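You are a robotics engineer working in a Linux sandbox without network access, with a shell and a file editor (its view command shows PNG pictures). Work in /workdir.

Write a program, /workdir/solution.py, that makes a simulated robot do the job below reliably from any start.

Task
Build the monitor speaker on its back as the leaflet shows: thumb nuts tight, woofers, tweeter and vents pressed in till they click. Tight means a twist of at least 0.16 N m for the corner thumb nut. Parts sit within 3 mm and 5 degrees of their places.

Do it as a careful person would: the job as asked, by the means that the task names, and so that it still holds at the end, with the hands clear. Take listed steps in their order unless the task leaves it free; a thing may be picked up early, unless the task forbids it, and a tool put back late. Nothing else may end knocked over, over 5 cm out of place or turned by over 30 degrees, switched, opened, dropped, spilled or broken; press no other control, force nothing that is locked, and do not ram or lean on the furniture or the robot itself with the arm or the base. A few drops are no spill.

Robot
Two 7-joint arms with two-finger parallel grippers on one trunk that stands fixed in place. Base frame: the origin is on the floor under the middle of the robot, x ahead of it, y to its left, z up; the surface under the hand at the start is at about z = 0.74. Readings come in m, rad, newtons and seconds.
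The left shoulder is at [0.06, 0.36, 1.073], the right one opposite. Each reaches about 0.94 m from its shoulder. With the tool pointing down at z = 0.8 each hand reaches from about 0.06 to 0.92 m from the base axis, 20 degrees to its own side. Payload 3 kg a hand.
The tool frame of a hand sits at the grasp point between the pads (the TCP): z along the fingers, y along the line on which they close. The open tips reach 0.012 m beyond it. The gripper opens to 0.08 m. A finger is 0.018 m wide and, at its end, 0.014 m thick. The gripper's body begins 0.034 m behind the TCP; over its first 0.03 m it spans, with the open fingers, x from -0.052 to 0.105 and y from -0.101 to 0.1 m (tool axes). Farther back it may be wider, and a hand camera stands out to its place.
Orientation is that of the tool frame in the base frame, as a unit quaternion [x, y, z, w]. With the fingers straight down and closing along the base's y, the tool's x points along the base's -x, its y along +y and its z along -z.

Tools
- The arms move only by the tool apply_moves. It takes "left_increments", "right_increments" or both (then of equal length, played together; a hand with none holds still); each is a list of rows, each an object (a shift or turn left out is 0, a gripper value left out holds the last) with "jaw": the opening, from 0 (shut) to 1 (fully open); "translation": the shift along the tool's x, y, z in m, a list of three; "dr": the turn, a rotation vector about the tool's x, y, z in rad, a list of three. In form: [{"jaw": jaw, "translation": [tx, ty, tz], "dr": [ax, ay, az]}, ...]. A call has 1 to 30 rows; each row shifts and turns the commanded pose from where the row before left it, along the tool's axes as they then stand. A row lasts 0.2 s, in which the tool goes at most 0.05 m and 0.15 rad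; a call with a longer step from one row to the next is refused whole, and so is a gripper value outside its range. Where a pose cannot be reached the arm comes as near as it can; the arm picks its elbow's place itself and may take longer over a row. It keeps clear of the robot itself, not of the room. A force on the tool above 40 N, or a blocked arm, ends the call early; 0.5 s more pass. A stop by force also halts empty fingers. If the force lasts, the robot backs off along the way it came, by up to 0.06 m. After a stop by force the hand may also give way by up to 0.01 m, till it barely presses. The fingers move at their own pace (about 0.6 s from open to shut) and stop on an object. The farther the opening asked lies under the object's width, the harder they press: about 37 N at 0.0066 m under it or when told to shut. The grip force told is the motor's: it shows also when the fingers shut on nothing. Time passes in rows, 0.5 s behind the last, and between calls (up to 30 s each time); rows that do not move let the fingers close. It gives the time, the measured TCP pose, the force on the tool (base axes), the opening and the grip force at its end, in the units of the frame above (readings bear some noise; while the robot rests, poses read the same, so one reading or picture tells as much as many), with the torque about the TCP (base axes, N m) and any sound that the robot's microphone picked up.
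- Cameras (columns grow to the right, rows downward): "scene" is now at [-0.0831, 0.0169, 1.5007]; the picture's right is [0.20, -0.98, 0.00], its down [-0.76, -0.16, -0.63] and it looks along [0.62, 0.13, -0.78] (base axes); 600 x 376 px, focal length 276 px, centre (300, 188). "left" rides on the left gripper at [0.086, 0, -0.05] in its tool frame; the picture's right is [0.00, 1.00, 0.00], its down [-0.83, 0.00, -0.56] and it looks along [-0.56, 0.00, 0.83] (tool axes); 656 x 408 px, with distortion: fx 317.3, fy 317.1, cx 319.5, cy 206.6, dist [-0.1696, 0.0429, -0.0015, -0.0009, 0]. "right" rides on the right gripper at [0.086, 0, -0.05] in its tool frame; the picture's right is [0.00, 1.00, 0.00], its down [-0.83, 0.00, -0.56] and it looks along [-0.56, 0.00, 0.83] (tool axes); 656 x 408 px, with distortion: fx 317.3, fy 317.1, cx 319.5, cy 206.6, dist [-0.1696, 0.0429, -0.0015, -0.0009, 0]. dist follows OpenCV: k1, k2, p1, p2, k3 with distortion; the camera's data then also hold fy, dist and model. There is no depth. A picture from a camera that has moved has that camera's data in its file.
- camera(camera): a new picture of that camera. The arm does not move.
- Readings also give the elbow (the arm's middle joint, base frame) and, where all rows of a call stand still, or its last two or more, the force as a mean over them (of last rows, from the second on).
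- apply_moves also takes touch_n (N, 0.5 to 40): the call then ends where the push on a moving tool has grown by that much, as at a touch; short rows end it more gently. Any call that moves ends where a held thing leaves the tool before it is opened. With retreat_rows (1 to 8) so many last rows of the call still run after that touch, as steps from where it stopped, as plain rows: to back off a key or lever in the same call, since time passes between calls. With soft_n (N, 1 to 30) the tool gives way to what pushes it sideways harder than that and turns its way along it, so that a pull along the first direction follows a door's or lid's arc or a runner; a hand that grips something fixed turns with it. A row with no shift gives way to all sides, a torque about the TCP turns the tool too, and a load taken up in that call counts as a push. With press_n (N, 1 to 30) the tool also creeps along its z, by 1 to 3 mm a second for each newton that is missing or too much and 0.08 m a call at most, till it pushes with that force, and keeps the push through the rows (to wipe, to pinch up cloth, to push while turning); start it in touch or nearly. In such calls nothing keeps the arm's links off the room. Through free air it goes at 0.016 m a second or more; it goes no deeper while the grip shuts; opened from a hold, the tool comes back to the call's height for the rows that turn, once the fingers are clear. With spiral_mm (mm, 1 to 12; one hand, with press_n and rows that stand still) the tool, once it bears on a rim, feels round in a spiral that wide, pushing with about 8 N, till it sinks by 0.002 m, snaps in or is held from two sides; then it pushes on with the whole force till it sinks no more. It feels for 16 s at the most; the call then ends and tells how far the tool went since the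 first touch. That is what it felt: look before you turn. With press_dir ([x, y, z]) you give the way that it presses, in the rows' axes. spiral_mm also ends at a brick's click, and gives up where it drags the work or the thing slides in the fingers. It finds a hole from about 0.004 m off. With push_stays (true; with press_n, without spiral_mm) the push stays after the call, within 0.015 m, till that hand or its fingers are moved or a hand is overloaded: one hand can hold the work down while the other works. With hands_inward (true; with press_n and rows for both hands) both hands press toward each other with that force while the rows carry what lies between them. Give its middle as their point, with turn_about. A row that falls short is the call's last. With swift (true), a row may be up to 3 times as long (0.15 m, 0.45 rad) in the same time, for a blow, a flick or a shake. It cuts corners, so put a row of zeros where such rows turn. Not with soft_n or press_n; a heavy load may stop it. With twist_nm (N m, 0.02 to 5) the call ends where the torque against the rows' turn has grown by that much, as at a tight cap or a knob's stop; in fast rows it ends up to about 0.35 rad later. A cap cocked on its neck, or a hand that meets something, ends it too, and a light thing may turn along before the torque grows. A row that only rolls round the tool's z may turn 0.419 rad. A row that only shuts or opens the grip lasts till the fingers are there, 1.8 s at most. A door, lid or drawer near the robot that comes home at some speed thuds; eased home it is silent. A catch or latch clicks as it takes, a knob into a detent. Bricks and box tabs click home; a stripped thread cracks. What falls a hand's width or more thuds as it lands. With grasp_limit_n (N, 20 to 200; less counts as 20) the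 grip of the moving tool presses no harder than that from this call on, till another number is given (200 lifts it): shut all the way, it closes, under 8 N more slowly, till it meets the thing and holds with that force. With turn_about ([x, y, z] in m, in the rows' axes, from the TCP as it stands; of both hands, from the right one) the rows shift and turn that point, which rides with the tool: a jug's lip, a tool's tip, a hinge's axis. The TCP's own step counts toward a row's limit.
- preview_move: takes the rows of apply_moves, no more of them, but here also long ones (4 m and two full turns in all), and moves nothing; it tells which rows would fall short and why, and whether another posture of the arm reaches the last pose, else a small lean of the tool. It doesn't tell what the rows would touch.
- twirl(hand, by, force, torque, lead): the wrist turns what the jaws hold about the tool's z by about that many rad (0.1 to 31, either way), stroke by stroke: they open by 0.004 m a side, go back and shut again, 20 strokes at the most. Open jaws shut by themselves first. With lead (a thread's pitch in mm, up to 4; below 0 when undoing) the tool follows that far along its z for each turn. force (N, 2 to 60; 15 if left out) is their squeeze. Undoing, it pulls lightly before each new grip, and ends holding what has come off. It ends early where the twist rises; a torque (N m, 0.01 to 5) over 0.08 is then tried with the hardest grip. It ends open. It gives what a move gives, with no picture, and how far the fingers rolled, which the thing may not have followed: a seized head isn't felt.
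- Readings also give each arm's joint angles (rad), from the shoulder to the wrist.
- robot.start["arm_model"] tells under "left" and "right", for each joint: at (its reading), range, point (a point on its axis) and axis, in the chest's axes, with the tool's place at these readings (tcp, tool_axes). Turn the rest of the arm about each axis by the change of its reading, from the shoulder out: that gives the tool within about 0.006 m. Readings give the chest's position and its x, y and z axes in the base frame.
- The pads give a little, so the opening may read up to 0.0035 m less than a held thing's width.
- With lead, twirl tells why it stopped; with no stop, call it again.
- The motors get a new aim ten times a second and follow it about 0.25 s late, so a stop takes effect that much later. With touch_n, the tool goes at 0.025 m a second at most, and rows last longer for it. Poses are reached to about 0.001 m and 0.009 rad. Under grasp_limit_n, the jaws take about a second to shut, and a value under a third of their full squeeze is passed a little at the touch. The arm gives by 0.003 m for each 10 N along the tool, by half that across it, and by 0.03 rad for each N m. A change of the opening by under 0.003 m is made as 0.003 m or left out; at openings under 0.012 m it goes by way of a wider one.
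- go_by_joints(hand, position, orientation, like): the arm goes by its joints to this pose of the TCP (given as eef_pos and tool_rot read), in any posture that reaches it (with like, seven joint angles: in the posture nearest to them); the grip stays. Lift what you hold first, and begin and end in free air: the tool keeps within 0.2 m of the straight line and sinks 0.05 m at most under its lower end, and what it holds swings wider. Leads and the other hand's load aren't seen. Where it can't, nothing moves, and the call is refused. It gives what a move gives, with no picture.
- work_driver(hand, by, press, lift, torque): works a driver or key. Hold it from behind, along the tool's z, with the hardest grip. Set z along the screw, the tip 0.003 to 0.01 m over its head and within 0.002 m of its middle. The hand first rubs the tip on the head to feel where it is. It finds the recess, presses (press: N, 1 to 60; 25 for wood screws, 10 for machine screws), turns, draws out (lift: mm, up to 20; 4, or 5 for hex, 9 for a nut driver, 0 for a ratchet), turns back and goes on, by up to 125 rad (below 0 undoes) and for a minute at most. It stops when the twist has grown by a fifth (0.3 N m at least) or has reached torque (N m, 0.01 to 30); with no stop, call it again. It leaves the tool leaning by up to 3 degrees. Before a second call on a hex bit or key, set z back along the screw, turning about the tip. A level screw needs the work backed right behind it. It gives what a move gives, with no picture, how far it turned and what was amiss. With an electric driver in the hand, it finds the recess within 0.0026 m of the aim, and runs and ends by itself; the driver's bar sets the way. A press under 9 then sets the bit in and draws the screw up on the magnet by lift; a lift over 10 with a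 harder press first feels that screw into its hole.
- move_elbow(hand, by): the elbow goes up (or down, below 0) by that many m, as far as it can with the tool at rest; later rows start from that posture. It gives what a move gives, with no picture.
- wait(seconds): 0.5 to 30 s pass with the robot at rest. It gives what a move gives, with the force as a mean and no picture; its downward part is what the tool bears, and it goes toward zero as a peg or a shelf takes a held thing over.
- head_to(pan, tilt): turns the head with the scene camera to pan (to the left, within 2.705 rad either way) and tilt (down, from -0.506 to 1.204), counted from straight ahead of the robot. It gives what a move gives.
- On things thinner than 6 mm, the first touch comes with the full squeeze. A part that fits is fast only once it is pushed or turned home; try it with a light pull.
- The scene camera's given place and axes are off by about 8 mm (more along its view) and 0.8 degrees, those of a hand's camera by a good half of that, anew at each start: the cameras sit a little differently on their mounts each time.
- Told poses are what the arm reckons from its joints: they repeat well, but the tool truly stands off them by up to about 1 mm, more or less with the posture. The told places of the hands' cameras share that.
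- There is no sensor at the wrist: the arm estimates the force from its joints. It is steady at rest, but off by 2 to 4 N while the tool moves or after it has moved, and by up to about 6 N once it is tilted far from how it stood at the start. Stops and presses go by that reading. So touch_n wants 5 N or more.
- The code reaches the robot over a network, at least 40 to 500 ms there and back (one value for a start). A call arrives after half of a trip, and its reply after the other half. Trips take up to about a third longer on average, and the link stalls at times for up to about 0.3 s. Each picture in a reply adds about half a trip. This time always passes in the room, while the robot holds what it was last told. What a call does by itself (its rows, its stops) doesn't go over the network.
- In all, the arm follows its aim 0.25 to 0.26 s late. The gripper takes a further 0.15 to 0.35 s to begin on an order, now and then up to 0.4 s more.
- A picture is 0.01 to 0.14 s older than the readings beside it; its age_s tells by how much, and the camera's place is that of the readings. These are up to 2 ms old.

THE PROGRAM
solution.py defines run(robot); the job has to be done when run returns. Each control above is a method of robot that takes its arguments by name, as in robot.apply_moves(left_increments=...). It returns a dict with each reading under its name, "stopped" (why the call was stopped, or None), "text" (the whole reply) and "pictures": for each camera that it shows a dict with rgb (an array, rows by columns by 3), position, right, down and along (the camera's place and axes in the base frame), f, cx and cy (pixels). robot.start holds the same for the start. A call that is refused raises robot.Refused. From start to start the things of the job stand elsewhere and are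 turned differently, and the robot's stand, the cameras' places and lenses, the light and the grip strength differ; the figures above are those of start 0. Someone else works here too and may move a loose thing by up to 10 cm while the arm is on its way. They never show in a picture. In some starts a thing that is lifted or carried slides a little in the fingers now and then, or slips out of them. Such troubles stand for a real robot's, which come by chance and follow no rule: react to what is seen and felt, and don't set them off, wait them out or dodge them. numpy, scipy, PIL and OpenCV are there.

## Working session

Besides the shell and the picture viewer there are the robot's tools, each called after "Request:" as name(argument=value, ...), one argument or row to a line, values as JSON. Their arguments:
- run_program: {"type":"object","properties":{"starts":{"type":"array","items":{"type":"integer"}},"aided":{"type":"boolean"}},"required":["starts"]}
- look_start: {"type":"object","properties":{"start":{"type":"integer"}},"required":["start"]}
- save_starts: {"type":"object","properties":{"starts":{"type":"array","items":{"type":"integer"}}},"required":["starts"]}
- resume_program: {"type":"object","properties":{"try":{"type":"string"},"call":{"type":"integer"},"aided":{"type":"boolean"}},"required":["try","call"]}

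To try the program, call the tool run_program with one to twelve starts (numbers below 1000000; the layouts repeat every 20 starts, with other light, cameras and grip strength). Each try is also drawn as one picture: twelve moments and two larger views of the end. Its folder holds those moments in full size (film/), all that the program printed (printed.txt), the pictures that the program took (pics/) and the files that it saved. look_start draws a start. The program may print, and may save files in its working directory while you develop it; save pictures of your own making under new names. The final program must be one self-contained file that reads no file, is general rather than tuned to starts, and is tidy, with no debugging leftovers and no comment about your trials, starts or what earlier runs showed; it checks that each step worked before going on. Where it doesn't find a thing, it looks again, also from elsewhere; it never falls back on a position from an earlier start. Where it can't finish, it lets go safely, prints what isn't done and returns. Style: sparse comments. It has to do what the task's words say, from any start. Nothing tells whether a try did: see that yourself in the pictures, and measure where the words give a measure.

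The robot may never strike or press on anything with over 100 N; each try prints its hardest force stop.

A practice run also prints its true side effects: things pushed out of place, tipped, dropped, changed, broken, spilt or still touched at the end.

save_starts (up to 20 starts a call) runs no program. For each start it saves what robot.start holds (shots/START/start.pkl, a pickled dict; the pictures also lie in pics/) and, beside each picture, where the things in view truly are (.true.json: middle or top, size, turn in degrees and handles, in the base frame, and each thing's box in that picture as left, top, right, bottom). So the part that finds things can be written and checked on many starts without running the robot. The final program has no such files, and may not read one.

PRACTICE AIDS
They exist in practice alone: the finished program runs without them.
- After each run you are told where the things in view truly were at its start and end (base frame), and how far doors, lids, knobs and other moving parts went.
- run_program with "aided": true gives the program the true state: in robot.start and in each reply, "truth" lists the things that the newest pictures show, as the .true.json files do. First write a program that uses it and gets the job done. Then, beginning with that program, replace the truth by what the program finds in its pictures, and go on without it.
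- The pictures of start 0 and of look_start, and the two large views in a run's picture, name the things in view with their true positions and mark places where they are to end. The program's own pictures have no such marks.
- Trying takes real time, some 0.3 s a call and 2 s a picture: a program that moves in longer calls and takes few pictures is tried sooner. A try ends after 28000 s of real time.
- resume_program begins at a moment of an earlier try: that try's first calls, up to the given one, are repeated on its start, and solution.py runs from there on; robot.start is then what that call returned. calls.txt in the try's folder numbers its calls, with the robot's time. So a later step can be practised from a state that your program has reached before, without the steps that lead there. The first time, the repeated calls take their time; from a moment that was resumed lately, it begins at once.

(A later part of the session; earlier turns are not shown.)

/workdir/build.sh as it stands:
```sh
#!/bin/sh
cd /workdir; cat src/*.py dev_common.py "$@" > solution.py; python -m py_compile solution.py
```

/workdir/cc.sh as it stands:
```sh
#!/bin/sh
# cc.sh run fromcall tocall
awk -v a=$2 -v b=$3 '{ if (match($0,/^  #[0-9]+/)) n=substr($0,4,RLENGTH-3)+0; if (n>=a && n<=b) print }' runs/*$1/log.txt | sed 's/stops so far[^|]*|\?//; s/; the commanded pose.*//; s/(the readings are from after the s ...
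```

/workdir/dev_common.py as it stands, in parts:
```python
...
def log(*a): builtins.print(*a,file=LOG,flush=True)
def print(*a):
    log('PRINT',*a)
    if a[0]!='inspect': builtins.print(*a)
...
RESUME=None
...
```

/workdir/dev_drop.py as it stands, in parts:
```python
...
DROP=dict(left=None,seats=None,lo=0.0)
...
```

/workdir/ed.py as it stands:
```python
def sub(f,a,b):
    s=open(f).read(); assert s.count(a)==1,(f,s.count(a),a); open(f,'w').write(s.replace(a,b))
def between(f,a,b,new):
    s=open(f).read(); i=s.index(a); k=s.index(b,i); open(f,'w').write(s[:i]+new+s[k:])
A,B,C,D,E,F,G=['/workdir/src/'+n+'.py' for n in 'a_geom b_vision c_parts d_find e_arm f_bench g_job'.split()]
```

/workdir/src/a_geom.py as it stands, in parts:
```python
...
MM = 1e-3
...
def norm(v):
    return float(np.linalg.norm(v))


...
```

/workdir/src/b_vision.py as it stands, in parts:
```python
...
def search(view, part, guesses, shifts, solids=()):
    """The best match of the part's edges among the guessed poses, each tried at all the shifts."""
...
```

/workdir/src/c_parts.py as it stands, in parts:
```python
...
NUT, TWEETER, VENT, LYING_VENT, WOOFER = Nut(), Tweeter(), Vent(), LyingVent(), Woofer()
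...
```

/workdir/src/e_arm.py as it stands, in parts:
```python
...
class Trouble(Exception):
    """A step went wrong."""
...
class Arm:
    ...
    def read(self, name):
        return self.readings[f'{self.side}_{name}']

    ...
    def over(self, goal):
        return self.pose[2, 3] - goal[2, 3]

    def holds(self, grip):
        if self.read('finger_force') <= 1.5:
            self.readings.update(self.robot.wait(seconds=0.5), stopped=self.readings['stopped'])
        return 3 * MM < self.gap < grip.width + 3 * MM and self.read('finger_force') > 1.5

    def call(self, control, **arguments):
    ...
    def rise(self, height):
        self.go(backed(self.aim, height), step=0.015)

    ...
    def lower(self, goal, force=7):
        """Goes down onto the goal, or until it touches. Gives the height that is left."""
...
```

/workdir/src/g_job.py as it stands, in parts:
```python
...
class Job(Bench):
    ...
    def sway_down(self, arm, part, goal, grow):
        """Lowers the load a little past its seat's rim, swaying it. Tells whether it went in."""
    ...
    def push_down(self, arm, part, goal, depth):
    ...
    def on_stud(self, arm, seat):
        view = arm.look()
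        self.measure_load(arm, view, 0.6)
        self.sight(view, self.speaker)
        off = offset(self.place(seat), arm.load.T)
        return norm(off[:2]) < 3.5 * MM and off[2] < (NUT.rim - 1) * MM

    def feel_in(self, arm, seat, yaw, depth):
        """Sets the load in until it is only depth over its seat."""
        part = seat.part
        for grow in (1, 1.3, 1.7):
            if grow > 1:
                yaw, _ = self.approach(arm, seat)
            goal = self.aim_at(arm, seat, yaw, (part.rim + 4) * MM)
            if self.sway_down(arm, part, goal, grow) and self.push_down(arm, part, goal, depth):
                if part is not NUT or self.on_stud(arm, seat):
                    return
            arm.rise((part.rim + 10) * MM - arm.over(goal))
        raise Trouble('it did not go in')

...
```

```bash
cd /workdir; ./cc.sh 042_start156 345 420 | cut -c1-260; sed -n 1,5p runs/042_start156/printed.txt
```

```text
 #345 r x1 grasp=200 [675 -39 849] -5 [-0 0 -1] g31 0N J-0.1,0 
 #346 r x2 [674 -39 879] -5 [ 0 -0 -2] g31 0N J-0.1,0 
 loc 69 speaker frame [ 1.86 -0.26 0.83] [0 0 0.26] 0.86 n70
====== 347 thumb nut [104 49]
-- pick left thumb nut 
 #348 r x2 [674 -40 929] -5 [ 0 -2 -1] g31 0N J-0.1,0 
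 #349 r x16 [ 300 -600 1050 ] 0 [-1 -1 -0] g31 0N J-0.7,-0 
 #350 r move_elbow by=0 [ 300 -600 1050] 0 [ 0 -2 0] g31 0N J-0.2,-0 
 #351 l x18 [ 474 -169 927 ] -62 [-2 -1 -1] g38 0N J0.5,-0 
 #352 l x3 touch=12 [ 474 -168 798] -62 [-3 -1 -2] g38 0N J0.4,-0 
 loc 70 thumb nut [0.58 0.36 0 ] [0 0 0] 0.60 n29
 loc 70 thumb nut [0.28 0.16 0 ] [0 0 0] 0.58 n28
 #354 l x1 touch=12 [ 475 -168 772] -62 [-3 -2 -2] g38 0N J0.4,-0 
 #355 l x1 [ 476 -168 774] -62 [-4 -2 -2] g38 0N J0.4,-0 
 #356 l x5 touch=8 [ 475 -169 754] -62 [-3 -2 -3] g38 0N J0.4,-0 
 #357 l x1 grasp=200 [ 475 -167 754] -62 [-3 -2 -3] g21 41N J0.4,-0 
 #358 l x3 [ 475 -168 785] -62 [-2 -2 -3] g21 41N J0.4,-0 
-- approach left 
 #359 l x4 [ 475 -168 928] -62 [-2 -0 -3] g21 41N J0.5,-0 
 #360 l x7 [646 53 929] -71 [-2 -0 -2] g21 41N J0.4,-0 
 held 71 thumb nut [-0 -0 -1] [-0 0 0 ] 0.86 n31
 loc 71 speaker frame [-0.92 -1.14 -0.09] [0 0 0.47] 0.99 n261
-- aim_at left 
 #362 l x2 touch=12 [645 52 868] -71 [-2 0 -1] g21 40N J0.4,-0 
 held 72 thumb nut [-0 0 -0] [-0 0 0 ] 0.78 n28
 loc 72 speaker frame [ 0.12 -0.34 0.23] [ 0 0 -0.05] 0.96 n175
 #364 l x1 touch=12 [645 52 860] -71 [-2 1 -2] g21 41N J0.4,-0 
 #365 l x1 [645 52 860] -71 [-2 1 -2] g21 40N J0.4,-0 
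-- sway_down left 
 #366 l x24 touch=7 [645 53 853] -71 [-6 2 2] g21 41N J0.4,-0 stopped in row 22: TOUCH
 -> True [104 49 100] [ 0 -0 -30]
 #367 l x1 touch=7 [645 53 853] -71 [-6 1 0] g21 41N J0.4,-0 stopped in row 1: TOUCH
 #368 l x12 press=6 [645 53 853] -71 [-4 2 5] g21 41N J0.4,-0 
 #369 l x1 touch=7 [645 53 853] -71 [-6 3 9] g21 41N J0.4,-0 
 #370 l x12 press=6 [645 53 853] -71 [-3 2 4] g21 41N J0.4,-0 
 #371 l x1 touch=7 [645 53 853] -71 [-2 1 -1] g21 41N J0.4,-0 stopped in row 1: TOUCH
 #372 l x12 press=6 [645 53 853] -71 [-4 2 6] g21 41N J0.4,-0 
 #373 l x1 [644 52 858] -71 [-4 -3 -9] g21 41N J0.4,-0 
 #374 l x1 touch=9 [647 53 867] -71 [-3 -4 -9] g21 41N J0.4,-0 
-- approach left 
 #375 l x2 [648 54 934] -71 [ -3 2 -10] g21 41N J0.5,-0 
 #376 l x1 [647 53 935] -71 [-2 3 -8] g21 41N J0.5,-0 
 #377 l x1 touch=9 [644 52 929] -71 [-2 3 -6] g21 42N J0.5,-0 
 held 73 thumb nut [-3 0 3] [-0 24 -0 ] 0.60 n21
 loc 73 speaker frame [4.14 2.19 0.95] [0 0 1.83] 0.17 n45
 loc 73 speaker frame [-3.89 9.73 -0.51] [0 0 8.01] 0.20 n54
-- look_for left speaker frame
 #379 l x11 [533 -88 999] 0 [ -3 -0 -10] g21 41N J0.4,-0 
 #381 l x3 [ 532 31 1000] 0 [-2 -0 -9] g21 41N J0.4,0 
 find speaker frame 1 []
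-- survey
 #383 l x8 [ 428 350 1030] 0 [ -1 -2 -13] g21 41N J0.1,0 
 #385 l x5 [ 620 351 1003] 0 [ 0 -0 -2] g21 41N J0.1,-0 
 #387 l x6 [619 81 999] 0 [-4 0 -5] g21 41N J0.2,0 
 #389 l x5 [ 429 81 1029] 0 [ -2 2 -13] g21 41N J0.3,0 
 #391 l x12 [ 300 597 1051] -0 [ -4 1 -12] g21 41N J-0.5,-0 
 #392 r x6 [ 429 -367 1029] -0 [ 1 -1 -1] g80 0N J0.3,0 
 #394 r x5 [ 619 -367 999] -0 [ 0 -0 0] g80 0N J0.3,-0 
 #396 r x7 [619 -98 998] -0 [-0 -1 -1] g80 0N J0.5,-0 
 #398 r x5 [ 429 -98 1027] -0 [ 1 -1 -1] g80 0N J0.5,0 
 #399 r move_elbow by=0 [ 429 -97 1027] -0 [ 1 -1 -1] g80 0N J0.5,0 
 find speaker frame 1 []
 find board rack 1 []
 find woofer 2 [([0.37, -0.431], 4), ([0.657, -0.219], -5)]
 find tweeter 1 [([0.35, -0.226], -13)]
 find bass vent 2 [([0.576, -0.389], 129), ([0.532, -0.278], 81)]
 find thumb nut 2 [([0.32, -0.315], -12), ([0.398, -0.282], -2)]
 #401 r x12 [ 299 -601 1050] 0 [ 1 -2 0] g80 0N J-0.3,-0 
 #402 l x18 [561 195 989] -84 [-5 4 4] g21 41N J-0.3,0 stopped in row 15: the force on the tool passed its limit at 48 N 
 #403 l x6 touch=9 [564 191 991] -85 [-1 2 -3] g21 41N J-0.3,0 stopped in row 1: TOUCH
PRINT thumb nut: the left arm did not get where it was sent
-- set_down left 
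 #404 l x11 [460 179 972] -49 [-2 6 -6] g21 41N J0.0,-0 stopped in row 9: the force on the tool passed its limit at 55 N 
 #405 l x3 touch=9 [456 177 974] -47 [-1 1 -6] g20 41N J-0.0,0 stopped in row 1: TOUCH
PRINT thumb nut: the left arm did not get where it was sent
-- set_down left 
 #406 l x3 [432 167 975] -39 [-4 0 -0] g20 40N J0.2,-0 stopped in row 3: the force on the tool passed its limit at 51 N 
 #407 l x2 touch=9 [429 167 976] -39 [-4 2 -4] g20 41N J0.2,0 stopped in row 1: TOUCH
PRINT thumb nut: the left arm did not get where it was sent
-- set_down left 
 #408 l x10 [423 118 978] -58 [-1 2 -2] g21 41N J-0.0,0 stopped in row 6: the force on the tool passed its limit at 56 N 
 #409 l x7 touch=9 [420 108 977] -62 [-2 2 -1] g21 41N J-0.1,0 stopped in row 2: TOUCH
PRINT thumb nut: the left arm did not get where it was sent
-- set_down left 
 #410 l x6 [417 72 968 ] -78 [-3 1 -2] g20 41N J-0.2,0 stopped in row 5: the force on the tool passed its limit at 44 N 
 #411 l x4 touch=9 [415 66 966] -79 [-1 0 -6] g20 41N J-0.3,0 stopped in row 2: TOUCH
PRINT thumb nut: the left arm did not get where it was sent
-- set_down left 
 #412 apply_moves TROUBLE the thumb nut slipped out of the fingers [416 -96 956] ]|stopped in row 13 (left hand): the force on the tool passed its lim
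PRINT thumb nut: the thumb nut slipped out of the fingers
-- survey
 #413 l x12 [ 384 396 1024] -0 [-1 0 -2] g80 0N J-0.6,-0 heard: thud | 
 #414 l x1 touch=9 [ 384 396 1029] 0 [-0 0 -2] g80 0N J-0.5,-0 
 #415 l move_elbow by=0 [ 384 396 1029 ] 0 [-1 2 -2] g80 0N J-0.4,-0 
 #417 l x5 [ 572 396 1000] 0 [-2 1 0] g80 0N J-0.5,0 
 #419 l x7 [573 127 996] 0 [-1 2 -2] g80 0N J-0.2,0 
damping pad: it does not sit right
thumb nut: the left arm did not get where it was sent
thumb nut: the left arm did not get where it was sent
thumb nut: the left arm did not get where it was sent
thumb nut: the left arm did not get where it was sent
```

View /workdir/runs/042_start156/film.png

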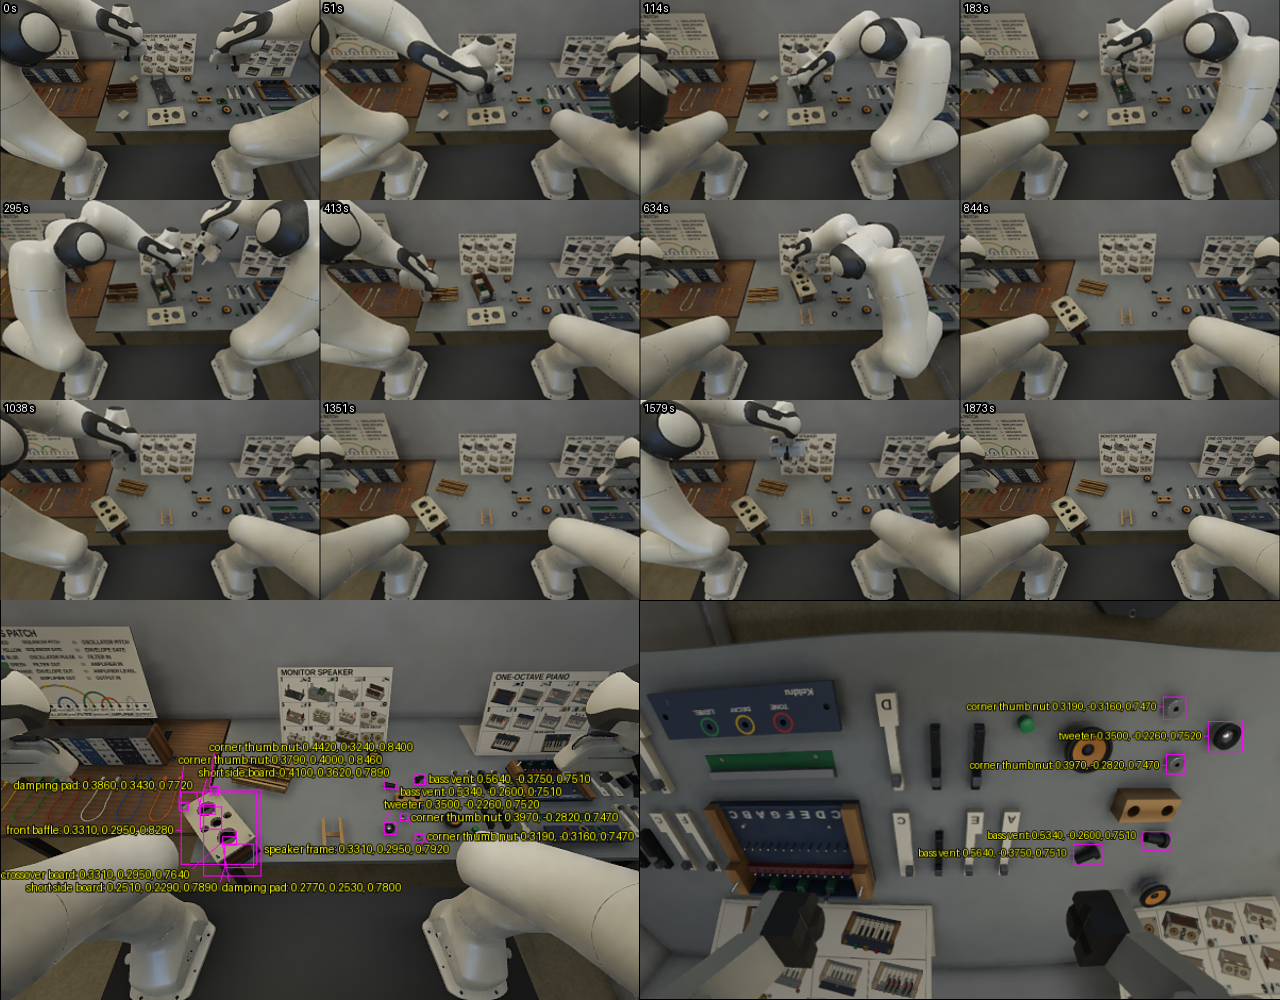

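```bash
cd /workdir; ./cc.sh 042_start156 297 346 | cut -c1-200; grep -n "class Nut" -A32 src/c_parts.py; cat dev_common.py | head -120
```

```text
 #298 r x1 [583 -17 930 ] 109 [ 0 -1 -0] g36 0N J0.5,-0 
 #299 r move_elbow by=0 [583 -16 929] 109 [ 1 -1 -1] g36 0N J0.2,-0 
 #300 r x6 [ 466 -222 931] 72 [ 2 -1 -1] g36 0N J0.1,0 
 #301 r x3 touch=12 [ 466 -222 801] 72 [ 1 -1 -0] g36 0N J0.1,-0 
 loc 65 thumb nut [1.69 1 0 ] [0 0 0] 0.94 n45
 #303 r x1 touch=12 [ 468 -221 776 ] 72 [ 0 -2 -2] g36 0N J0.1,-0 
 #304 r x5 touch=8 [ 468 -221 756] 72 [-1 -1 1] g36 0N J0.1,-0 
 #305 r x1 grasp=200 [ 468 -221 756] 72 [-1 -1 1] g21 41N J0.1,-0 
 #306 r x3 [ 468 -221 785] 72 [ 1 -1 -1] g21 41N J0.1,-0 
-- approach right 
 #307 r x4 [ 468 -221 931 ] 72 [ 0 -2 -1] g21 41N J0.2,0 
 #308 r x7 [674 -40 929] 108 [ 0 -1 0] g21 41N J0.2,-0 
 held 66 thumb nut [ 0 -0 -1] [ 0 -0 0 ] 0.97 n35
 loc 66 speaker frame [0.08 0.99 0.57] [0 0 0] 0.97 n268
-- aim_at right 
 #310 r x2 touch=12 [674 -39 870] 108 [-0 -1 0] g21 41N J0.2,-0 
 held 67 thumb nut [ 0 -0 0] [ 0 -0 0 ] 0.97 n35
 loc 67 speaker frame [ 0.35 -0.24 0.83] [ 0 0 -0.08] 0.97 n200
 #312 r x1 touch=12 [674 -39 863] 108 [-0 -2 1] g21 41N J0.2,-0 
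-- sway_down right 
 #313 r x24 touch=7 [674 -40 855] 108 [-2 -4 2] g21 41N J0.2,-0 
 -> True [103 -50 98] [ 0 0 14]
 #314 r x1 touch=7 [674 -40 855] 108 [-2 -2 4] g21 41N J0.2,-0 
 held 68 thumb nut [-0 0 -0] [0 0 0 ] 0.94 n34
 loc 68 speaker frame [ 0.36 -0.79 0.87] [ 0 0 -0.33] 0.99 n159
-- tighten right 
 #316 r x7 [674 -40 854] -5 [-3 -1 4] g21 41N J-0.2,0 
 #317 r x1 [674 -40 854] -5 [-1 -1 0] g32 0N J-0.2,0 
 #318 r x7 touch=12 [674 -39 848 ] -57 [ 1 -0 -2] g32 0N J-0.3,0 
 #319 r x1 [675 -40 849] -56 [ 0 -1 -0] g32 0N J-0.3,0 
 #320 r x1 [674 -40 849] -56 [ 0 -2 0] g32 0N J-0.3,0 
 #321 r x1 [675 -39 849] -56 [ 1 -2 0] g32 0N J-0.3,0 
 #322 r x22 grasp=20 [674 -39 850] -57 [-4 -3 1] g21 20N J-0.3,0 
 #323 r x22 grasp=20 [674 -39 849] -57 [-5 0 1] g21 18N J-0.3,0 
 #324 r x22 grasp=20 [674 -39 850] -57 [-4 -3 3] g21 19N J-0.3,0 
 #325 r x22 grasp=20 [674 -39 849] -57 [ 0 -1 -1] g21 19N J-0.3,0 
 #326 r x22 grasp=20 [674 -40 850 ] -56 [ 1 -1 -1] g21 18N J-0.3,0 
 #327 r x22 grasp=20 [674 -40 849] -57 [-0 -0 -1] g21 20N J-0.3,0 
 #328 r x22 grasp=20 [675 -40 850] -56 [-2 -1 0] g21 18N J-0.3,0 
 #329 r x22 grasp=20 [675 -40 849] -56 [-1 -0 -0] g21 19N J-0.3,0 
 #330 r x22 grasp=20 [675 -40 849] -56 [ 1 -1 0] g21 19N J-0.3,0 
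 #331 r x22 grasp=20 [675 -40 850] -57 [-1 -5 0] g21 19N J-0.3,0 
 #332 r x22 grasp=20 [675 -40 849] -57 [-1 1 -1] g21 19N J-0.3,0 
 #333 r x22 grasp=20 [675 -40 849] -57 [ 0 -2 -1] g21 20N J-0.3,0 
 #334 r x22 grasp=20 [675 -40 849] -56 [-0 -3 -2] g21 20N J-0.3,0 
 #335 r x22 grasp=20 [675 -40 849] -57 [ 1 -4 -1] g21 20N J-0.3,0 
 #336 r x1 [675 -39 849] -56 [ 0 -1 1] g32 0N J-0.3,0 
 #337 r x5 touch=12 [675 -39 850] -21 [-0 -1 1] g32 0N J-0.2,0 
 #338 r x1 [674 -40 849] -22 [ 1 -3 0] g32 0N J-0.2,0 
 #339 r x1 [674 -40 849] -21 [ 1 -1 0] g32 0N J-0.2,0 
 #340 r x10 grasp=200 [674 -40 850] -21 [-0 -2 2] g21 42N J-0.2,0 
 #341 r x10 grasp=200 [675 -39 849] -21 [-0 -1 -0] g21 41N J-0.2,0 
 #342 r x1 [675 -39 849] -21 [ 0 -1 -1] g32 0N J-0.2,0 
 #343 r x4 [675 -40 849] 6 [-0 -4 1] g32 0N J-0.1,0 
 #344 r twirl by=0 force=40 torqu=0.18 [675 -39 849] -5 [-0 -0 -1] g33 0N J-0.1,0 fingers rolled: 0.035 | strokes: 2 | stopped: the twist at the wrist
 #345 r x1 grasp=200 [675 -39 849] -5 [-0 0 -1] g31 0N J-0.1,0 
 #346 r x2 [674 -39 879] -5 [ 0 -0 -2] g31 0N J-0.1,0 
 loc 69 speaker frame [ 1.86 -0.26 0.83] [0 0 0.26] 0.86 n70
====== 347 thumb nut [104 49]
-- pick left thumb nut 
312:class Nut(Round):
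313-    name, radius, level, least = 'thumb nut', 0.012, 13.5, 0.62
314-    solids = [drum(11, 0, 13.2)]
315-    grips = from_above(22, 38, 15.5)
316-    rim, start, top = 10.5, 4.5, 13.2
317-    tint, skin = 'steel', circles(9.5, 3, 12)
318-
319-    def signs(self, x, y):
320-        r = np.hypot(x, y)
321-        return [(r < 2.5, 'pit', True), (between(r, 5, 9), 'steel', True), (between(r, 18, 24), 'bare', True)]
322-
323-    def edges(self, eye):
324-        if eye[2] > 7 * MM:
325-            return np.vstack([ring(11, self.top, ANY), ring(3.25, 12.9, DARK, n=16)])
326-        return np.vstack([ring(11, 2, ANY), ring(5.8, 0, ANY, n=16), ring(3.1, 0, DARK, n=16)])
327-
328-
329-class Plug(Round):
330-    """It is set into its hole, and then pushed home on its flange by fingertips so far apart."""
331-    tint = 'black'
332-
333-    def let_go(self, grip):
334-        return [max((self.rim + 13.5) * MM - grip.T[2, 3], 4 * MM)]
335-
336-
337-class Tweeter(Plug):
338-    name, radius, level = 'tweeter', 0.018, 23
339-    solids = [drum(17.8, 16.2, 22.9), drum(13.5, 0, 16.2)]
340-    grips = from_above(35.5, 52, 25)
341-    rim, top, apart, skin = 16.2, 23, 22, circles(16.8, 17, 22)
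342-
343-    def signs(self, x, y):
344-        r = np.hypot(x, y)


import pickle,os,time,traceback,builtins
np.set_printoptions(precision=2,suppress=True,linewidth=170)
LOG=open('log.txt','w'); NPIC=[0]; NCALL=[0]; JOB=[None]; QUIET=[0]
def log(*a): builtins.print(*a,file=LOG,flush=True)
def print(*a):
    log('PRINT',*a)
    if a[0]!='inspect': builtins.print(*a)
def pstr(T): return '%s %s'%((T[:3,3]*1e3).round(1),(rotvec(T[:3,:3])/DEG).round(1))
def pid(p): return ('speaker',[ALLSEATS.index(s) for s in p.filled]) if isinstance(p,Speaker) else ('rack',[(b.T,b.half) for b in p.solids]) if isinstance(p,Rack) else ('pad',p.block.half[:2]*1e3) if isinstance(p,Pad) and p is not PAD else [k for k,v in globals().items() if v is p and k.isupper()][0]
ALLSEATS=[s for st in STEPS for s in st]
def keep(view,item=None):
    os.makedirs('dbg',exist_ok=True)
    if not hasattr(view,'n'):
        NPIC[0]+=1; view.n=NPIC[0]; view.items=[]
    if item: view.items.append((pid(item[0]),item[1],[(b.T,b.half,b.round) for b in item[2]]))
    pickle.dump(dict(pic=view.pic,fix=inv(view.told)@view.T,tool=view.tool,gap=view.gap,white=view.white,items=view.items[-3:],side=view.side),open('dbg/%03d.pkl'%view.n,'wb'))
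    return view.n
_call=Arm.call
def call(a,control,**k):
    NCALL[0]+=1
    try: r=_call(a,control,**k)
    except Trouble as t: log('  #%d'%NCALL[0],control,'TROUBLE',t,a.pose[:3,3]*1e3,a.readings['text'].split('head pan')[-1][22:].replace('\n','|')); raise
    if control=='camera': a.lastpic=r['pictures'][a.side]
    else:
        extra=r['text'].split('head pan')[-1].split('\n',1)[1:]; extra=extra[0].replace('\n',' | ') if extra else ''
        extra=extra.replace('; the commanded pose now lies on the row\'s line, as far along as the tool got','').replace('the force on the tool changed by as much as was asked','TOUCH')
        import re; extra=re.sub(r'stops so far.*? N( \| )?','',extra).replace('; the commanded pose is now the measured one','').replace(' (left hand)','').replace(' (right hand)','')
        n=len(k.get(a.side+'_increments',()))
        log('  #%d %.0fs'%(NCALL[0],r['t']),a.side[0],control if not n else 'x%d'%n,' '.join('%s=%.3g'%(x[:5],y) for x,y in k.items() if isinstance(y,(int,float))),(a.pose[:3,3]*1e3).round(1),'%.1f'%(yaw_and_lean(a.pose)[0]/DEG),np.round(a.read('force')),'g%.1f %.0fN'%(a.gap*1e3,a.read('finger_force')),'m%.2f'%a.read('moment')[2],'J%.1f,%.1f'%(a.read('joint angles')[2],a.read('joint angles')[4]),extra)
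    return r
Arm.call=call
_look=Arm.look
def look(a):
    v=_look(a); v.pic=a.lastpic; v.gap=a.gap; v.side=a.side; keep(v); return v
Arm.look=look
_locate,_held=locate,locate_held
def locate(view,part,T,radius=0.008,turn=0.0,freedom=ON_TABLE,solids=()):
    f=_locate(view,part,T,radius,turn,freedom,solids)
    if not QUIET[0]: log(' loc',keep(view,(part,f.T,solids)),part.name,(f.T[:3,3]-T[:3,3])*1e3,rotvec(f.T[:3,:3]@T[:3,:3].T)/DEG,'%.2f n%d'%(f.share,f.count))
    return f
def locate_held(view,part,T,tool,freedom,solids=()):
    f=_held(view,part,T,tool,freedom,solids)
    log(' held',keep(view,(part,f.T,solids)),part.name,pstr(inv(tool)@f.T@inv(T)@tool),'%.2f n%d'%(f.share,f.count)); return f
_find=Plan.find
def find(s,part,count=1,*a):
    QUIET[0]=1; r=_find(s,part,count,*a); QUIET[0]=0
    log(' find',part.name,count,[(T[:2,3].round(3).tolist(),round(yaw_of(T)/DEG)) for T in r]); return r
Plan.find=find
def save_state(j):
    def th(t): return t and (pid(t.part),t.T,t.slot)
    os.makedirs('state',exist_ok=True)
    pickle.dump(dict(arms=[(a.lens_fix,a.white,a.aim) for a in j.arms],speaker=j.speaker.T,rack=j.rack.T,leaflet=j.leaflet and j.leaflet.T,loose=[th(t) for t in j.loose if t.state!='lost'],filled=[ALLSEATS.index(s) for s in j.filled],clutter=j.clutter,room=j.room),open('state/%d.pkl'%NCALL[0],'wb'))
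def traced(cls,name):
    f=getattr(cls,name)
    def g(s,*a,**k):
        if name=='fill': save_state(s); log('======',NCALL[0],a[0].part.name,a[0].T[:2,3]*1e3)
        else: log('--',name,*[x.side if isinstance(x,Arm) else x.part.name if isinstance(x,Thing) else '' for x in a])
        r=f(s,*a,**k)
        if name in('watch','sway_down','calibrate'): log('   ->',r*1e3 if name=='watch' else r,pstr(inv(s.speaker.T)@a[0].load.T) if name!='calibrate' else pstr(a[0].lens_fix))
        return r
    setattr(cls,name,g)
for n in 'fill pick relay hand_over approach aim_at sway_down watch tighten inspect press_home look_for survey set_down calibrate retrieve hunt'.split(): traced(Job,n)
_hi,_hf=Hunt.__init__,Hunt.find
def hi(s,views,part,things,strangers):
    s.inputs=dict(views=[v.n for v in views],part=pid(part),things=[(pid(t.part),t.T) for t in things],strangers=strangers); _hi(s,views,part,things,strangers)
def hf(s,middle,half,likely=()):
    m,T=_hf(s,middle,half,likely); os.makedirs('hunts',exist_ok=True); c=apply(T,(s.part.points.min(0)+s.part.points.max(0))/2)
    tr=[x for x in JOB[0].arms[0].readings.get('truth',[]) if s.part.name in x['name']]
    pickle.dump(dict(s.inputs,middle=np.array(middle),half=half,likely=likely,T=T,merit=m,truth=tr),open('hunts/%d.pkl'%NCALL[0],'wb'))
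    tr=min(tr,key=lambda x:norm(x['centre']-c)) if tr else None
    log('PRINT hunt #%d'%NCALL[0],s.part.name,len(s.views),'merit %.2f'%m,(c*1e3).round(),'tilt %.0f'%(np.arccos(T[2,2])/DEG),tr and (((c-tr['centre'])*1e3).round(),tr['tilt'])); return m,T
Hunt.__init__,Hunt.find=hi,hf
RESUME=None
_begin=Job.begin
def begin(j):
    JOB[0]=j
    if not RESUME: return _begin(j)
    n=max(k for k in [int(f[:-4]) for f in os.listdir('/workdir/runs/%s/state'%RESUME[0])] if k<=RESUME[1])
    d=pickle.load(open('/workdir/runs/%s/state/%d.pkl'%(RESUME[0],n),'rb')); NCALL[0]=RESUME[1]
    for a,x in zip(j.arms,d['arms']): a.lens_fix,a.white,a.aim=x
    j.filled=[ALLSEATS[i] for i in d['filled']]; j.speaker=Thing(Speaker(j.filled),d['speaker']); j.rack=Thing(Rack([]),d['rack'])
    j.leaflet=None if d['leaflet'] is None else Thing(LEAFLET,d['leaflet']); j.loose=[Thing(globals()[p],T,s) for p,T,s in d['loose']]; j.clutter,j.room=d['clutter'],d['room']; j.strangers=j.clutter
    if n!=RESUME[1]:
        h=pickle.load(open('/workdir/runs/%s/hunts/%d.pkl'%RESUME,'rb')); name=globals()[h['part']].name
        t=max((t for t in j.loose if t.part.name==name),key=lambda t:min(norm(t.p-T[:3,3]) for p,T in h['things']))
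        t.T,t.state,t.part=h['T'],'askew',globals()[h['part']]; j.speaker.T=h['things'][0][1]
        for a in j.arms: a.aim=a.pose
    f=Job.fill; Job.fill=lambda s,seat: None if seat in s.filled else f(s,seat)
Job.begin=begin
_build=Job.build
def build(j):
    try: _build(j)
    except Trouble: raise
    except Exception: log(traceback.format_exc()); builtins.print(traceback.format_exc()[-600:]); raise
Job.build=build
_run=run
def run(robot):
    t=time.time()
    try: _run(robot)
    except Exception: log(traceback.format_exc()); builtins.print(traceback.format_exc()[-600:])
    log('real %.0f'%(time.time()-t))
```

```bash
cd /workdir; cat > t_n5.py <<'E'
import re,glob,sys
import numpy as np
rows=[]
for f in sorted(glob.glob('runs/0[34]*/log.txt')):
    L=open(f).read().split('\n'); cur=None
    for i,l in enumerate(L):
        if l.startswith('======'): cur='thumb nut' in l
        if cur and l.startswith('-- sway_down'):
            # settle height
            def z(l):
                m=re.search(r'\[\s*(-?[\d.]+)\s+(-?[\d.]+)\s+(-?[\d.]+)\s*\]',l); return float(m.group(3))
            k=i-1
            while not L[k].startswith('  #'): k-=1
            z0=z(L[k]); zs=[]; j=i+1; res=None; rel=None
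            while j<len(L) and not L[j].startswith('--') and not L[j].startswith('PRINT'):
                if L[j].startswith('  #') and 'TROUBLE' not in L[j]: zs.append((round(z(L[j])-z0+14.5,1),'P' if 'press' in L[j] else ''))
                if L[j].startswith('   ->'): res=L[j].split()[1]; rel=z(L[j])
                j+=1
            rows.append((f.split('/')[1],l.split()[-1],res,rel,zs,L[j][:14] if j<len(L) else ''))
ok=[r for r in rows if 'tighten' in r[5]]
print(len(rows),len(ok))
v=np.array([r[4][-1][0] for r in ok]); print(np.percentile(v,[0,5,25,50,75,95,100]))
v=np.array([r[3] for r in ok]); print(np.percentile(v,[0,5,25,50,75,95,100]))
for r in rows:
    if 'tighten' not in r[5] or len(r[4])>2: print(r[0],r[1],r[2],r[3],' '.join('%s%s'%x for x in r[4]),r[5])
E
python t_n5.py | cut -c1-150 | tail -50; grep -n "sway" src/c_parts.py; grep -n "Seat(" src/c_parts.py
```

```text
93 90
[4.6  4.98 5.8  6.3  6.7  7.2  8.1 ]
[97.8   98.345 99.    99.2   99.4   99.8   99.9  ]
038_start128 left True 99.2 8.9 6.8P 6.8 -- tighten lef
040_start130 right True 98.5 10.9 5.5P 5.5 -- tighten rig
040_start133 left True 100.1 6.8 6.8 6.8P 6.8 6.8P 6.8 6.8P 17.9 -- approach le
040_start133 left True 95.8 9.4 2.9P 4.2 20.4 -- approach le
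040_start133 left True 98.5 11.4 5.9P 5.9 -- tighten lef
040_start135 left True 97.8 10.7 5.5P 5.5 -- tighten lef
040_start138 left True 99.0 10.6 5.2P 5.2 -- tighten lef
040_start139 right True 97.8 10.7 4.8P 4.8 -- tighten rig
040_start139 left True 98.4 9.3 5.5P 5.5 -- tighten lef
042_start140 right True 99.0 10.9 5.7P 5.6 -- tighten rig
042_start140 left True 98.9 11.3 6.6P 6.6 -- tighten lef
042_start141 right True 99.0 8.6 5.9P 5.9 -- tighten rig
042_start143 right True 99.2 11.3 6.3P 6.3 -- tighten rig
042_start145 left True 98.3 10.0 5.7P 5.6 -- tighten lef
042_start146 left True 99.2 12.2 6.5P 6.5 -- tighten lef
042_start156 left True 100.3 7.2 7.3 7.2P 7.2 7.3P 7.2 7.2P 12.3 21.6 -- approach le
042_start158 left True 99.4 12.3 7.0P 7.0 -- tighten lef
042_start158 left True 99.2 13.0 7.2P 7.2 -- tighten lef
042_start159 right True 99.9 7.2 7.3 7.2P -- tighten rig
042_start159 left True 99.1 13.6 8.2P 8.1 -- tighten lef
67:    It meets its seat when it is rim above it, and is swayed (mm, mm, degrees) to find the way in.
115:    sway = (1, 1, 0)
158:    rim, sway = 7.5, (0.9, 0.9, 1)
209:    rim, sway, in_hand = 70, (0.4, 1.2, 0.3), (8, 0.2, 8, 0.1, 8, 0.1)
285:    rim, sway, in_hand, feet = 21, (1, 1, 0.3), (4, 2, 4, 2, 6, 4), 14 * MM
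407:STEPS = [[Seat(CROSSOVER, 0, 0, FLOOR)],
408:         [Seat(PAD, 62 * s, 0, FLOOR) for s in (-1, 1)],
409:         [Seat(LONG_BOARD, 0, 49 * s, FLOOR) for s in (-1, 1)],
410:         [Seat(SHORT_BOARD, 104 * s, 0, FLOOR, 90) for s in (-1, 1)],
411:         [Seat(BAFFLE, 0, 0, FACE)],
412:         [Seat(NUT, 104 * a, 49 * b, FACE) for a, b in CORNERS],
413:         [Seat(TWEETER, 0, 0, FACE - TWEETER.rim)],
414:         [Seat(VENT, 0, 36 * s, FACE - VENT.rim) for s in (-1, 1)],
415:         [Seat(WOOFER, 62 * s, 0, FACE - WOOFER.rim) for s in (-1, 1)]]
```

```bash
cd /workdir; cat > t_n6.py <<'E'
import re,glob,sys
import numpy as np
out={}
for f in sorted(glob.glob('runs/04*/log.txt')):
    L=open(f).read().split('\n'); cur=None
    for i,l in enumerate(L):
        if l.startswith('======'): cur=' '.join(l.split()[2:4])
        if l.startswith('-- approach') and L[i-1].startswith('  #'):
            m=re.findall(r'\[\s*(-?[\d.]+)\s+(-?[\d.]+)\s+(-?[\d.]+)\s*\]',L[i-1])
            if len(m)>1: out.setdefault(cur[:5],[]).append(float(m[1][2]))
for k,v in out.items(): print(k,len(v),np.percentile(v,[0,2,10,50,90,100]))
E
python t_n6.py; grep -n "thumb nut \[" runs/040_start133/log.txt | grep ===; awk '/sway_down left/{c++} c>=1' runs/040_start133/log.txt | grep -n -A14 "100.1\]" | cut -c1-170 | head -40
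```

```text
cross 22 [-3. -3. -2. -1.  0.  1.]
dampi 66 [-2. -2. -2.  0.  1.  2.]
long  43 [-4.  -4.  -3.  -1.   0.8  3. ]
short 42 [-3. -3. -2. -1.  1.  2.]
front 21 [-6.  -5.2 -3.  -2.   0.   0. ]
thumb 85 [-9.   -3.32 -2.   -1.    1.    2.  ]
tweet 20 [-5.   -4.24 -2.1  -2.    0.    0.  ]
bass  60 [-2. -2. -2. -0.  2.  4.]
woofe 36 [-5.  -4.3 -4.  -2.   0.   1. ]
504:====== 323 thumb nut [-104.  -49.]
568:====== 376 thumb nut [-104.   49.]
629:====== 427 thumb nut [104. -49.]
695:====== 483 thumb nut [104.  49.]
583:   -> True [103.9  49.7 100.1] [  0.2   0.1 -74.7]
584-  #502 1225s l x1 touch=7 [526.  196.2 854.4] -89.0 [-0.  1.  1.] g21.6 29N m-0.01 J0.3,-0.2 stopped in row 1: TOUCH
585-  #503 1228s l x12 press=6 [526.  196.1 854.4] -89.0 [-2.  4.  6.] g21.6 29N m-0.02 J0.3,-0.2 
586-  #504 1229s l x1 touch=7 [526.  196.1 854.4] -89.0 [-4.  5. 11.] g21.6 29N m-0.03 J0.3,-0.2 
587-  #505 1232s l x12 press=6 [526.  196.1 854.4] -89.0 [-2.  4.  6.] g21.6 29N m-0.03 J0.3,-0.2 
588-  #506 1234s l x1 touch=7 [526.  196.1 854.4] -89.0 [-4.  5. 11.] g21.6 30N m-0.04 J0.3,-0.2 
589-  #507 1237s l x12 press=6 [526.  196.1 854.4] -89.0 [1. 4. 5.] g21.6 29N m-0.04 J0.3,-0.2 
590-  #508 1238s l x1  [525.8 196.2 865.5] -89.0 [1. 1. 0.] g21.4 29N m-0.12 J0.3,-0.1 
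591--- approach left 
592-  #509 1239s l x2  [525.5 196.4 927.6] -89.0 [ 1.  0. -0.] g21.4 29N m-0.12 J0.3,-0.0 
593-  #510 1240s l x1  [526.6 196.  927.6] -89.6 [1. 0. 0.] g21.4 29N m-0.10 J0.3,-0.0 
594- held 81 thumb nut [-7.2 -0.3  3.7] [0.1 0.2 0. ] 0.86 n32
595- loc 81 speaker frame [-0.78  1.81 -0.32] [0.   0.   0.02] 0.97 n149
596--- aim_at left   
597-  #512 1244s l x2 touch=12 [525.7 204.8 871.6] -89.7 [-0.  0.  0.] g21.4 30N m-0.10 J0.3,-0.1 
```

```bash
cd /workdir; cat > e1.py <<'E'
from ed import *
sub(G,"""        return norm(off[:2]) < 3.5 * MM and off[2] < (NUT.rim - 1) * MM
""","""        return norm(off[:2]) < 3.5 * MM and off[2] < (NUT.rim - 2) * MM
""")
sub(G,"""            if self.sway_down(arm, part, goal, grow) and self.push_down(arm, part, goal, depth):
                if part is not NUT or self.on_stud(arm, seat):
                    return
            arm.rise((part.rim + 10) * MM - arm.over(goal))
""","""            sunk = self.sway_down(arm, part, goal, grow) and self.push_down(arm, part, goal, depth)
            if self.on_stud(arm, seat) if part is NUT else sunk:
                return
            low = arm.pose
            arm.rise((part.rim + 10) * MM - arm.over(goal))
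            if part is NUT and arm.bears() > 6:
                # The speaker came along, so the thread has caught after all.
                arm.lower(low, 12)
                return
""")
sub(E,"""    def holds(self, grip):""","""    def bears(self):
        self.call('wait', seconds=0.5)
        return -self.read('force')[2]

    def holds(self, grip):""")
E
python e1.py; cat > dev_r.py <<'E'
DROP.update(seats=[]); RESUME=('042_start156',347)
_os=Job.on_stud
def _f(s,a,seat,n=[0]):
    r=_os(s,a,seat); n[0]+=1; log('on_stud',r); return r and n[0]>1
Job.on_stud=_f
_fill2=Job.fill
def _g(s,seat):
    if seat.part is not NUT: raise Trouble('end of test')
    return _fill2(s,seat)
_b3=Job.begin
def _h(j):
    _b3(j); f=Job.fill
    def g(s,seat):
        if len(s.filled)>=11: raise Trouble('end of test')
        return f(s,seat)
    Job.fill=g
Job.begin=_h
E
cat dev_drop.py | head -60; ./build.sh dev_drop.py dev_r.py
```

```text
# practice only: lets go of each part once on its way
DROP=dict(left=None,seats=None,lo=0.0)
_fill2,_play2=Job.fill,Arm.play
def fill2(j,seat):
    if seat in j.filled: return
    k=ALLSEATS.index(seat); DROP['left']=None
    if k>DROP.get('last',99): raise Hopeless('end of test')
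    if DROP['seats'] is None or k in DROP['seats']: DROP['left']=np.random.uniform(DROP['lo'],1)
    DROP['seat']=seat; DROP['on']=False; DROP['n']=0
    try: _fill2(j,seat)
    except Trouble as t:
        builtins.print('GIVEN UP',seat.part.name)
        if k<9: raise
        j.loose=[t for t in j.loose if t.state=='resting']
def play2(a,rows,**o):
    if a.load and DROP['left'] is not None and 'press_n' not in o and 'translation' in rows[0] and a.load.part is not LYING_VENT:
        j=JOB[0]; goal=j.place(DROP['seat'])[:3,3]+[0,0,a.grip.T[2,3]+(DROP['seat'].part.rim*MM+0.01)]
        if not DROP['on']:
            p=a.aim[:3,3]; DROP['on']=True; DROP['way']=DROP['left']*(max(0,SAFE-p[2])+norm(goal[:2]-p[:2])*0.6+max(0,SAFE-goal[2]))
        for i,r in enumerate(rows):
            t=r.get('translation',[0,0,0]); DROP['way']-=np.hypot(0.6*norm(t[:2]),t[2])
            if DROP['way']<0:
                DROP['left']=None; rows=[dict(x) for x in rows[:i+3]]; i=max(0,i-1); rows[i]['jaw']=min(1,(a.grip.width+0.006)/0.08); rows+=[{},{}]; log('PRINT drop'); break
    return _play2(a,rows,**o)
Job.fill,Arm.play=fill2,play2
def print(*a): log('PRINT',*a)
```

Request:
resume_program(
  try="042_start156",
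  call=347,
)

```text
start 156: the program ran to its end; ended at 688 s after 3 calls; force stops 0; side effects: none; picture: runs/043_start156/film.png
truly, at the start (base frame, m): speaker frame middle [0.56, -0.026, 0.792], turned -162.0 degrees; crossover board middle [0.459, -0.438, 0.75], turned -178.0 degrees; damping pad middle [0.348, 0.223, 0.755], turned -128.0 degrees; damping pad middle [0.666, 0.187, 0.755], turned 44.0 degrees; long side board middle [0.518, 0.254, 0.783], turned -86.0 degrees; long side board middle [0.563, 0.257, 0.783], turned -86.0 degrees; short side board middle [0.469, 0.309, 0.783], turned -86.0 degrees; short side board middle [0.478, 0.193, 0.783], turned -86.0 degrees; front baffle middle [0.337, -0.044, 0.758], turned -86.0 degrees; corner thumb nut middle [0.476, -0.168, 0.747], turned -66.0 degrees; corner thumb nut middle [0.319, -0.316, 0.747], turned -98.0 degrees; corner thumb nut middle [0.397, -0.282, 0.747], turned -64.0 degrees; corner thumb nut middle [0.468, -0.222, 0.747], turned 130.0 degrees; tweeter middle [0.35, -0.226, 0.752], turned 164.0 degrees; bass vent middle [0.564, -0.375, 0.751], turned -51.0 degrees; bass vent middle [0.534, -0.26, 0.751], turned -99.0 degrees
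truly, at the end (base frame, m): speaker frame middle [0.563, -0.027, 0.792], turned -162.0 degrees; crossover board middle [0.563, -0.027, 0.764], turned -162.0 degrees; damping pad middle [0.622, -0.008, 0.769], turned 18.0 degrees; long side board middle [0.579, -0.074, 0.789], turned -162.0 degrees; long side board middle [0.547, 0.019, 0.789], turned -162.0 degrees; short side board middle [0.464, -0.06, 0.789], turned -72.0 degrees; short side board middle [0.661, 0.006, 0.789], turned -72.0 degrees; front baffle middle [0.562, -0.027, 0.828], turned 19.0 degrees; corner thumb nut middle [0.476, -0.168, 0.747], turned -66.0 degrees; corner thumb nut middle [0.319, -0.316, 0.747], turned -98.0 degrees; corner thumb nut middle [0.397, -0.282, 0.747], turned -64.0 degrees; corner thumb nut middle [0.677, -0.041, 0.84], turned 128.0 degrees; tweeter middle [0.35, -0.226, 0.752], turned 164.0 degrees; bass vent middle [0.564, -0.375, 0.751], turned -51.0 degrees; bass vent middle [0.534, -0.26, 0.751], turned -99.0 degrees; woofer middle [0.369, -0.431, 0.759], turned 16.0 degrees
e 2472, in g
    return f(s,seat)
  File "solution.py", line 2418, in <lambda>
    f=Job.fill; Job.fill=lambda s,seat: None if seat in s.filled else f(s,seat)
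                                                                      ~^^^^^^^^
  File "solution.py", line 2441, in fill2
    try: _fill2(j,seat)
         ~~~~~~^^^^^^^^
  File "solution.py", line 2441, in fill2
    try: _fill2(j,seat)
         ~~~~~~^^^^^^^^
  File "solution.py", line 2441, in fill2
    try: _fill2(j,seat)
         ~~~~~~^^^^^^^^
  [Previous line repeated 988 more times]
RecursionError: maximum recursion depth exceeded
```

```bash
cd /workdir; cat > dev_r.py <<'E'
DROP.update(seats=[],last=11); RESUME=('042_start156',347)
_os=Job.on_stud
def _f(s,a,seat,n=[0]):
    r=_os(s,a,seat); n[0]+=1; log('on_stud',r); return r and n[0]>1
Job.on_stud=_f
E
./build.sh dev_drop.py dev_r.py
```

```text
(no output)
```

Request:
resume_program(
  try="042_start156",
  call=347,
)

```text
start 156: the program ran to its end; ended at 1197 s after 174 calls; force stops 0; side effects: none; picture: runs/044_start156/film.png
truly, at the start (base frame, m): speaker frame middle [0.56, -0.026, 0.792], turned -162.0 degrees; crossover board middle [0.459, -0.438, 0.75], turned -178.0 degrees; damping pad middle [0.348, 0.223, 0.755], turned -128.0 degrees; damping pad middle [0.666, 0.187, 0.755], turned 44.0 degrees; long side board middle [0.518, 0.254, 0.783], turned -86.0 degrees; long side board middle [0.563, 0.257, 0.783], turned -86.0 degrees; short side board middle [0.469, 0.309, 0.783], turned -86.0 degrees; short side board middle [0.478, 0.193, 0.783], turned -86.0 degrees; front baffle middle [0.337, -0.044, 0.758], turned -86.0 degrees; corner thumb nut middle [0.476, -0.168, 0.747], turned -66.0 degrees; corner thumb nut middle [0.319, -0.316, 0.747], turned -98.0 degrees; corner thumb nut middle [0.397, -0.282, 0.747], turned -64.0 degrees; corner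 thumb nut middle [0.468, -0.222, 0.747], turned 130.0 degrees; tweeter middle [0.35, -0.226, 0.752], turned 164.0 degrees; bass vent middle [0.564, -0.375, 0.751], turned -51.0 degrees; bass vent middle [0.534, -0.26, 0.751], turned -99.0 degrees
truly, at the end (base frame, m): speaker frame middle [0.559, -0.025, 0.792], turned -159.0 degrees; crossover board middle [0.559, -0.024, 0.764], turned -159.0 degrees; damping pad middle [0.502, -0.045, 0.769], turned -160.0 degrees; long side board middle [0.576, -0.07, 0.789], turned -159.0 degrees; long side board middle [0.542, 0.021, 0.789], turned -159.0 degrees; short side board middle [0.462, -0.062, 0.789], turned -70.0 degrees; short side board middle [0.656, 0.012, 0.789], turned -69.0 degrees; front baffle middle [0.559, -0.025, 0.828], turned 21.0 degrees; corner thumb nut middle [0.639, 0.058, 0.84], turned -107.0 degrees; corner thumb nut middle [0.479, -0.107, 0.84], turned -96.0 degrees; corner thumb nut middle [0.445, -0.016, 0.84], turned 11.0 degrees; corner thumb nut middle [0.674, -0.034, 0.84], turned 131.0 degrees; tweeter middle [0.35, -0.226, 0.752], turned 164.0 degrees; bass vent middle [0.564, -0.375, 0.751], turned -51.0 degrees; bass vent middle [0.534, -0.26, 0.751], turned -99.0 degrees; woofer middle [0.369, -0.431, 0.759], turned 16.0 degrees
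```

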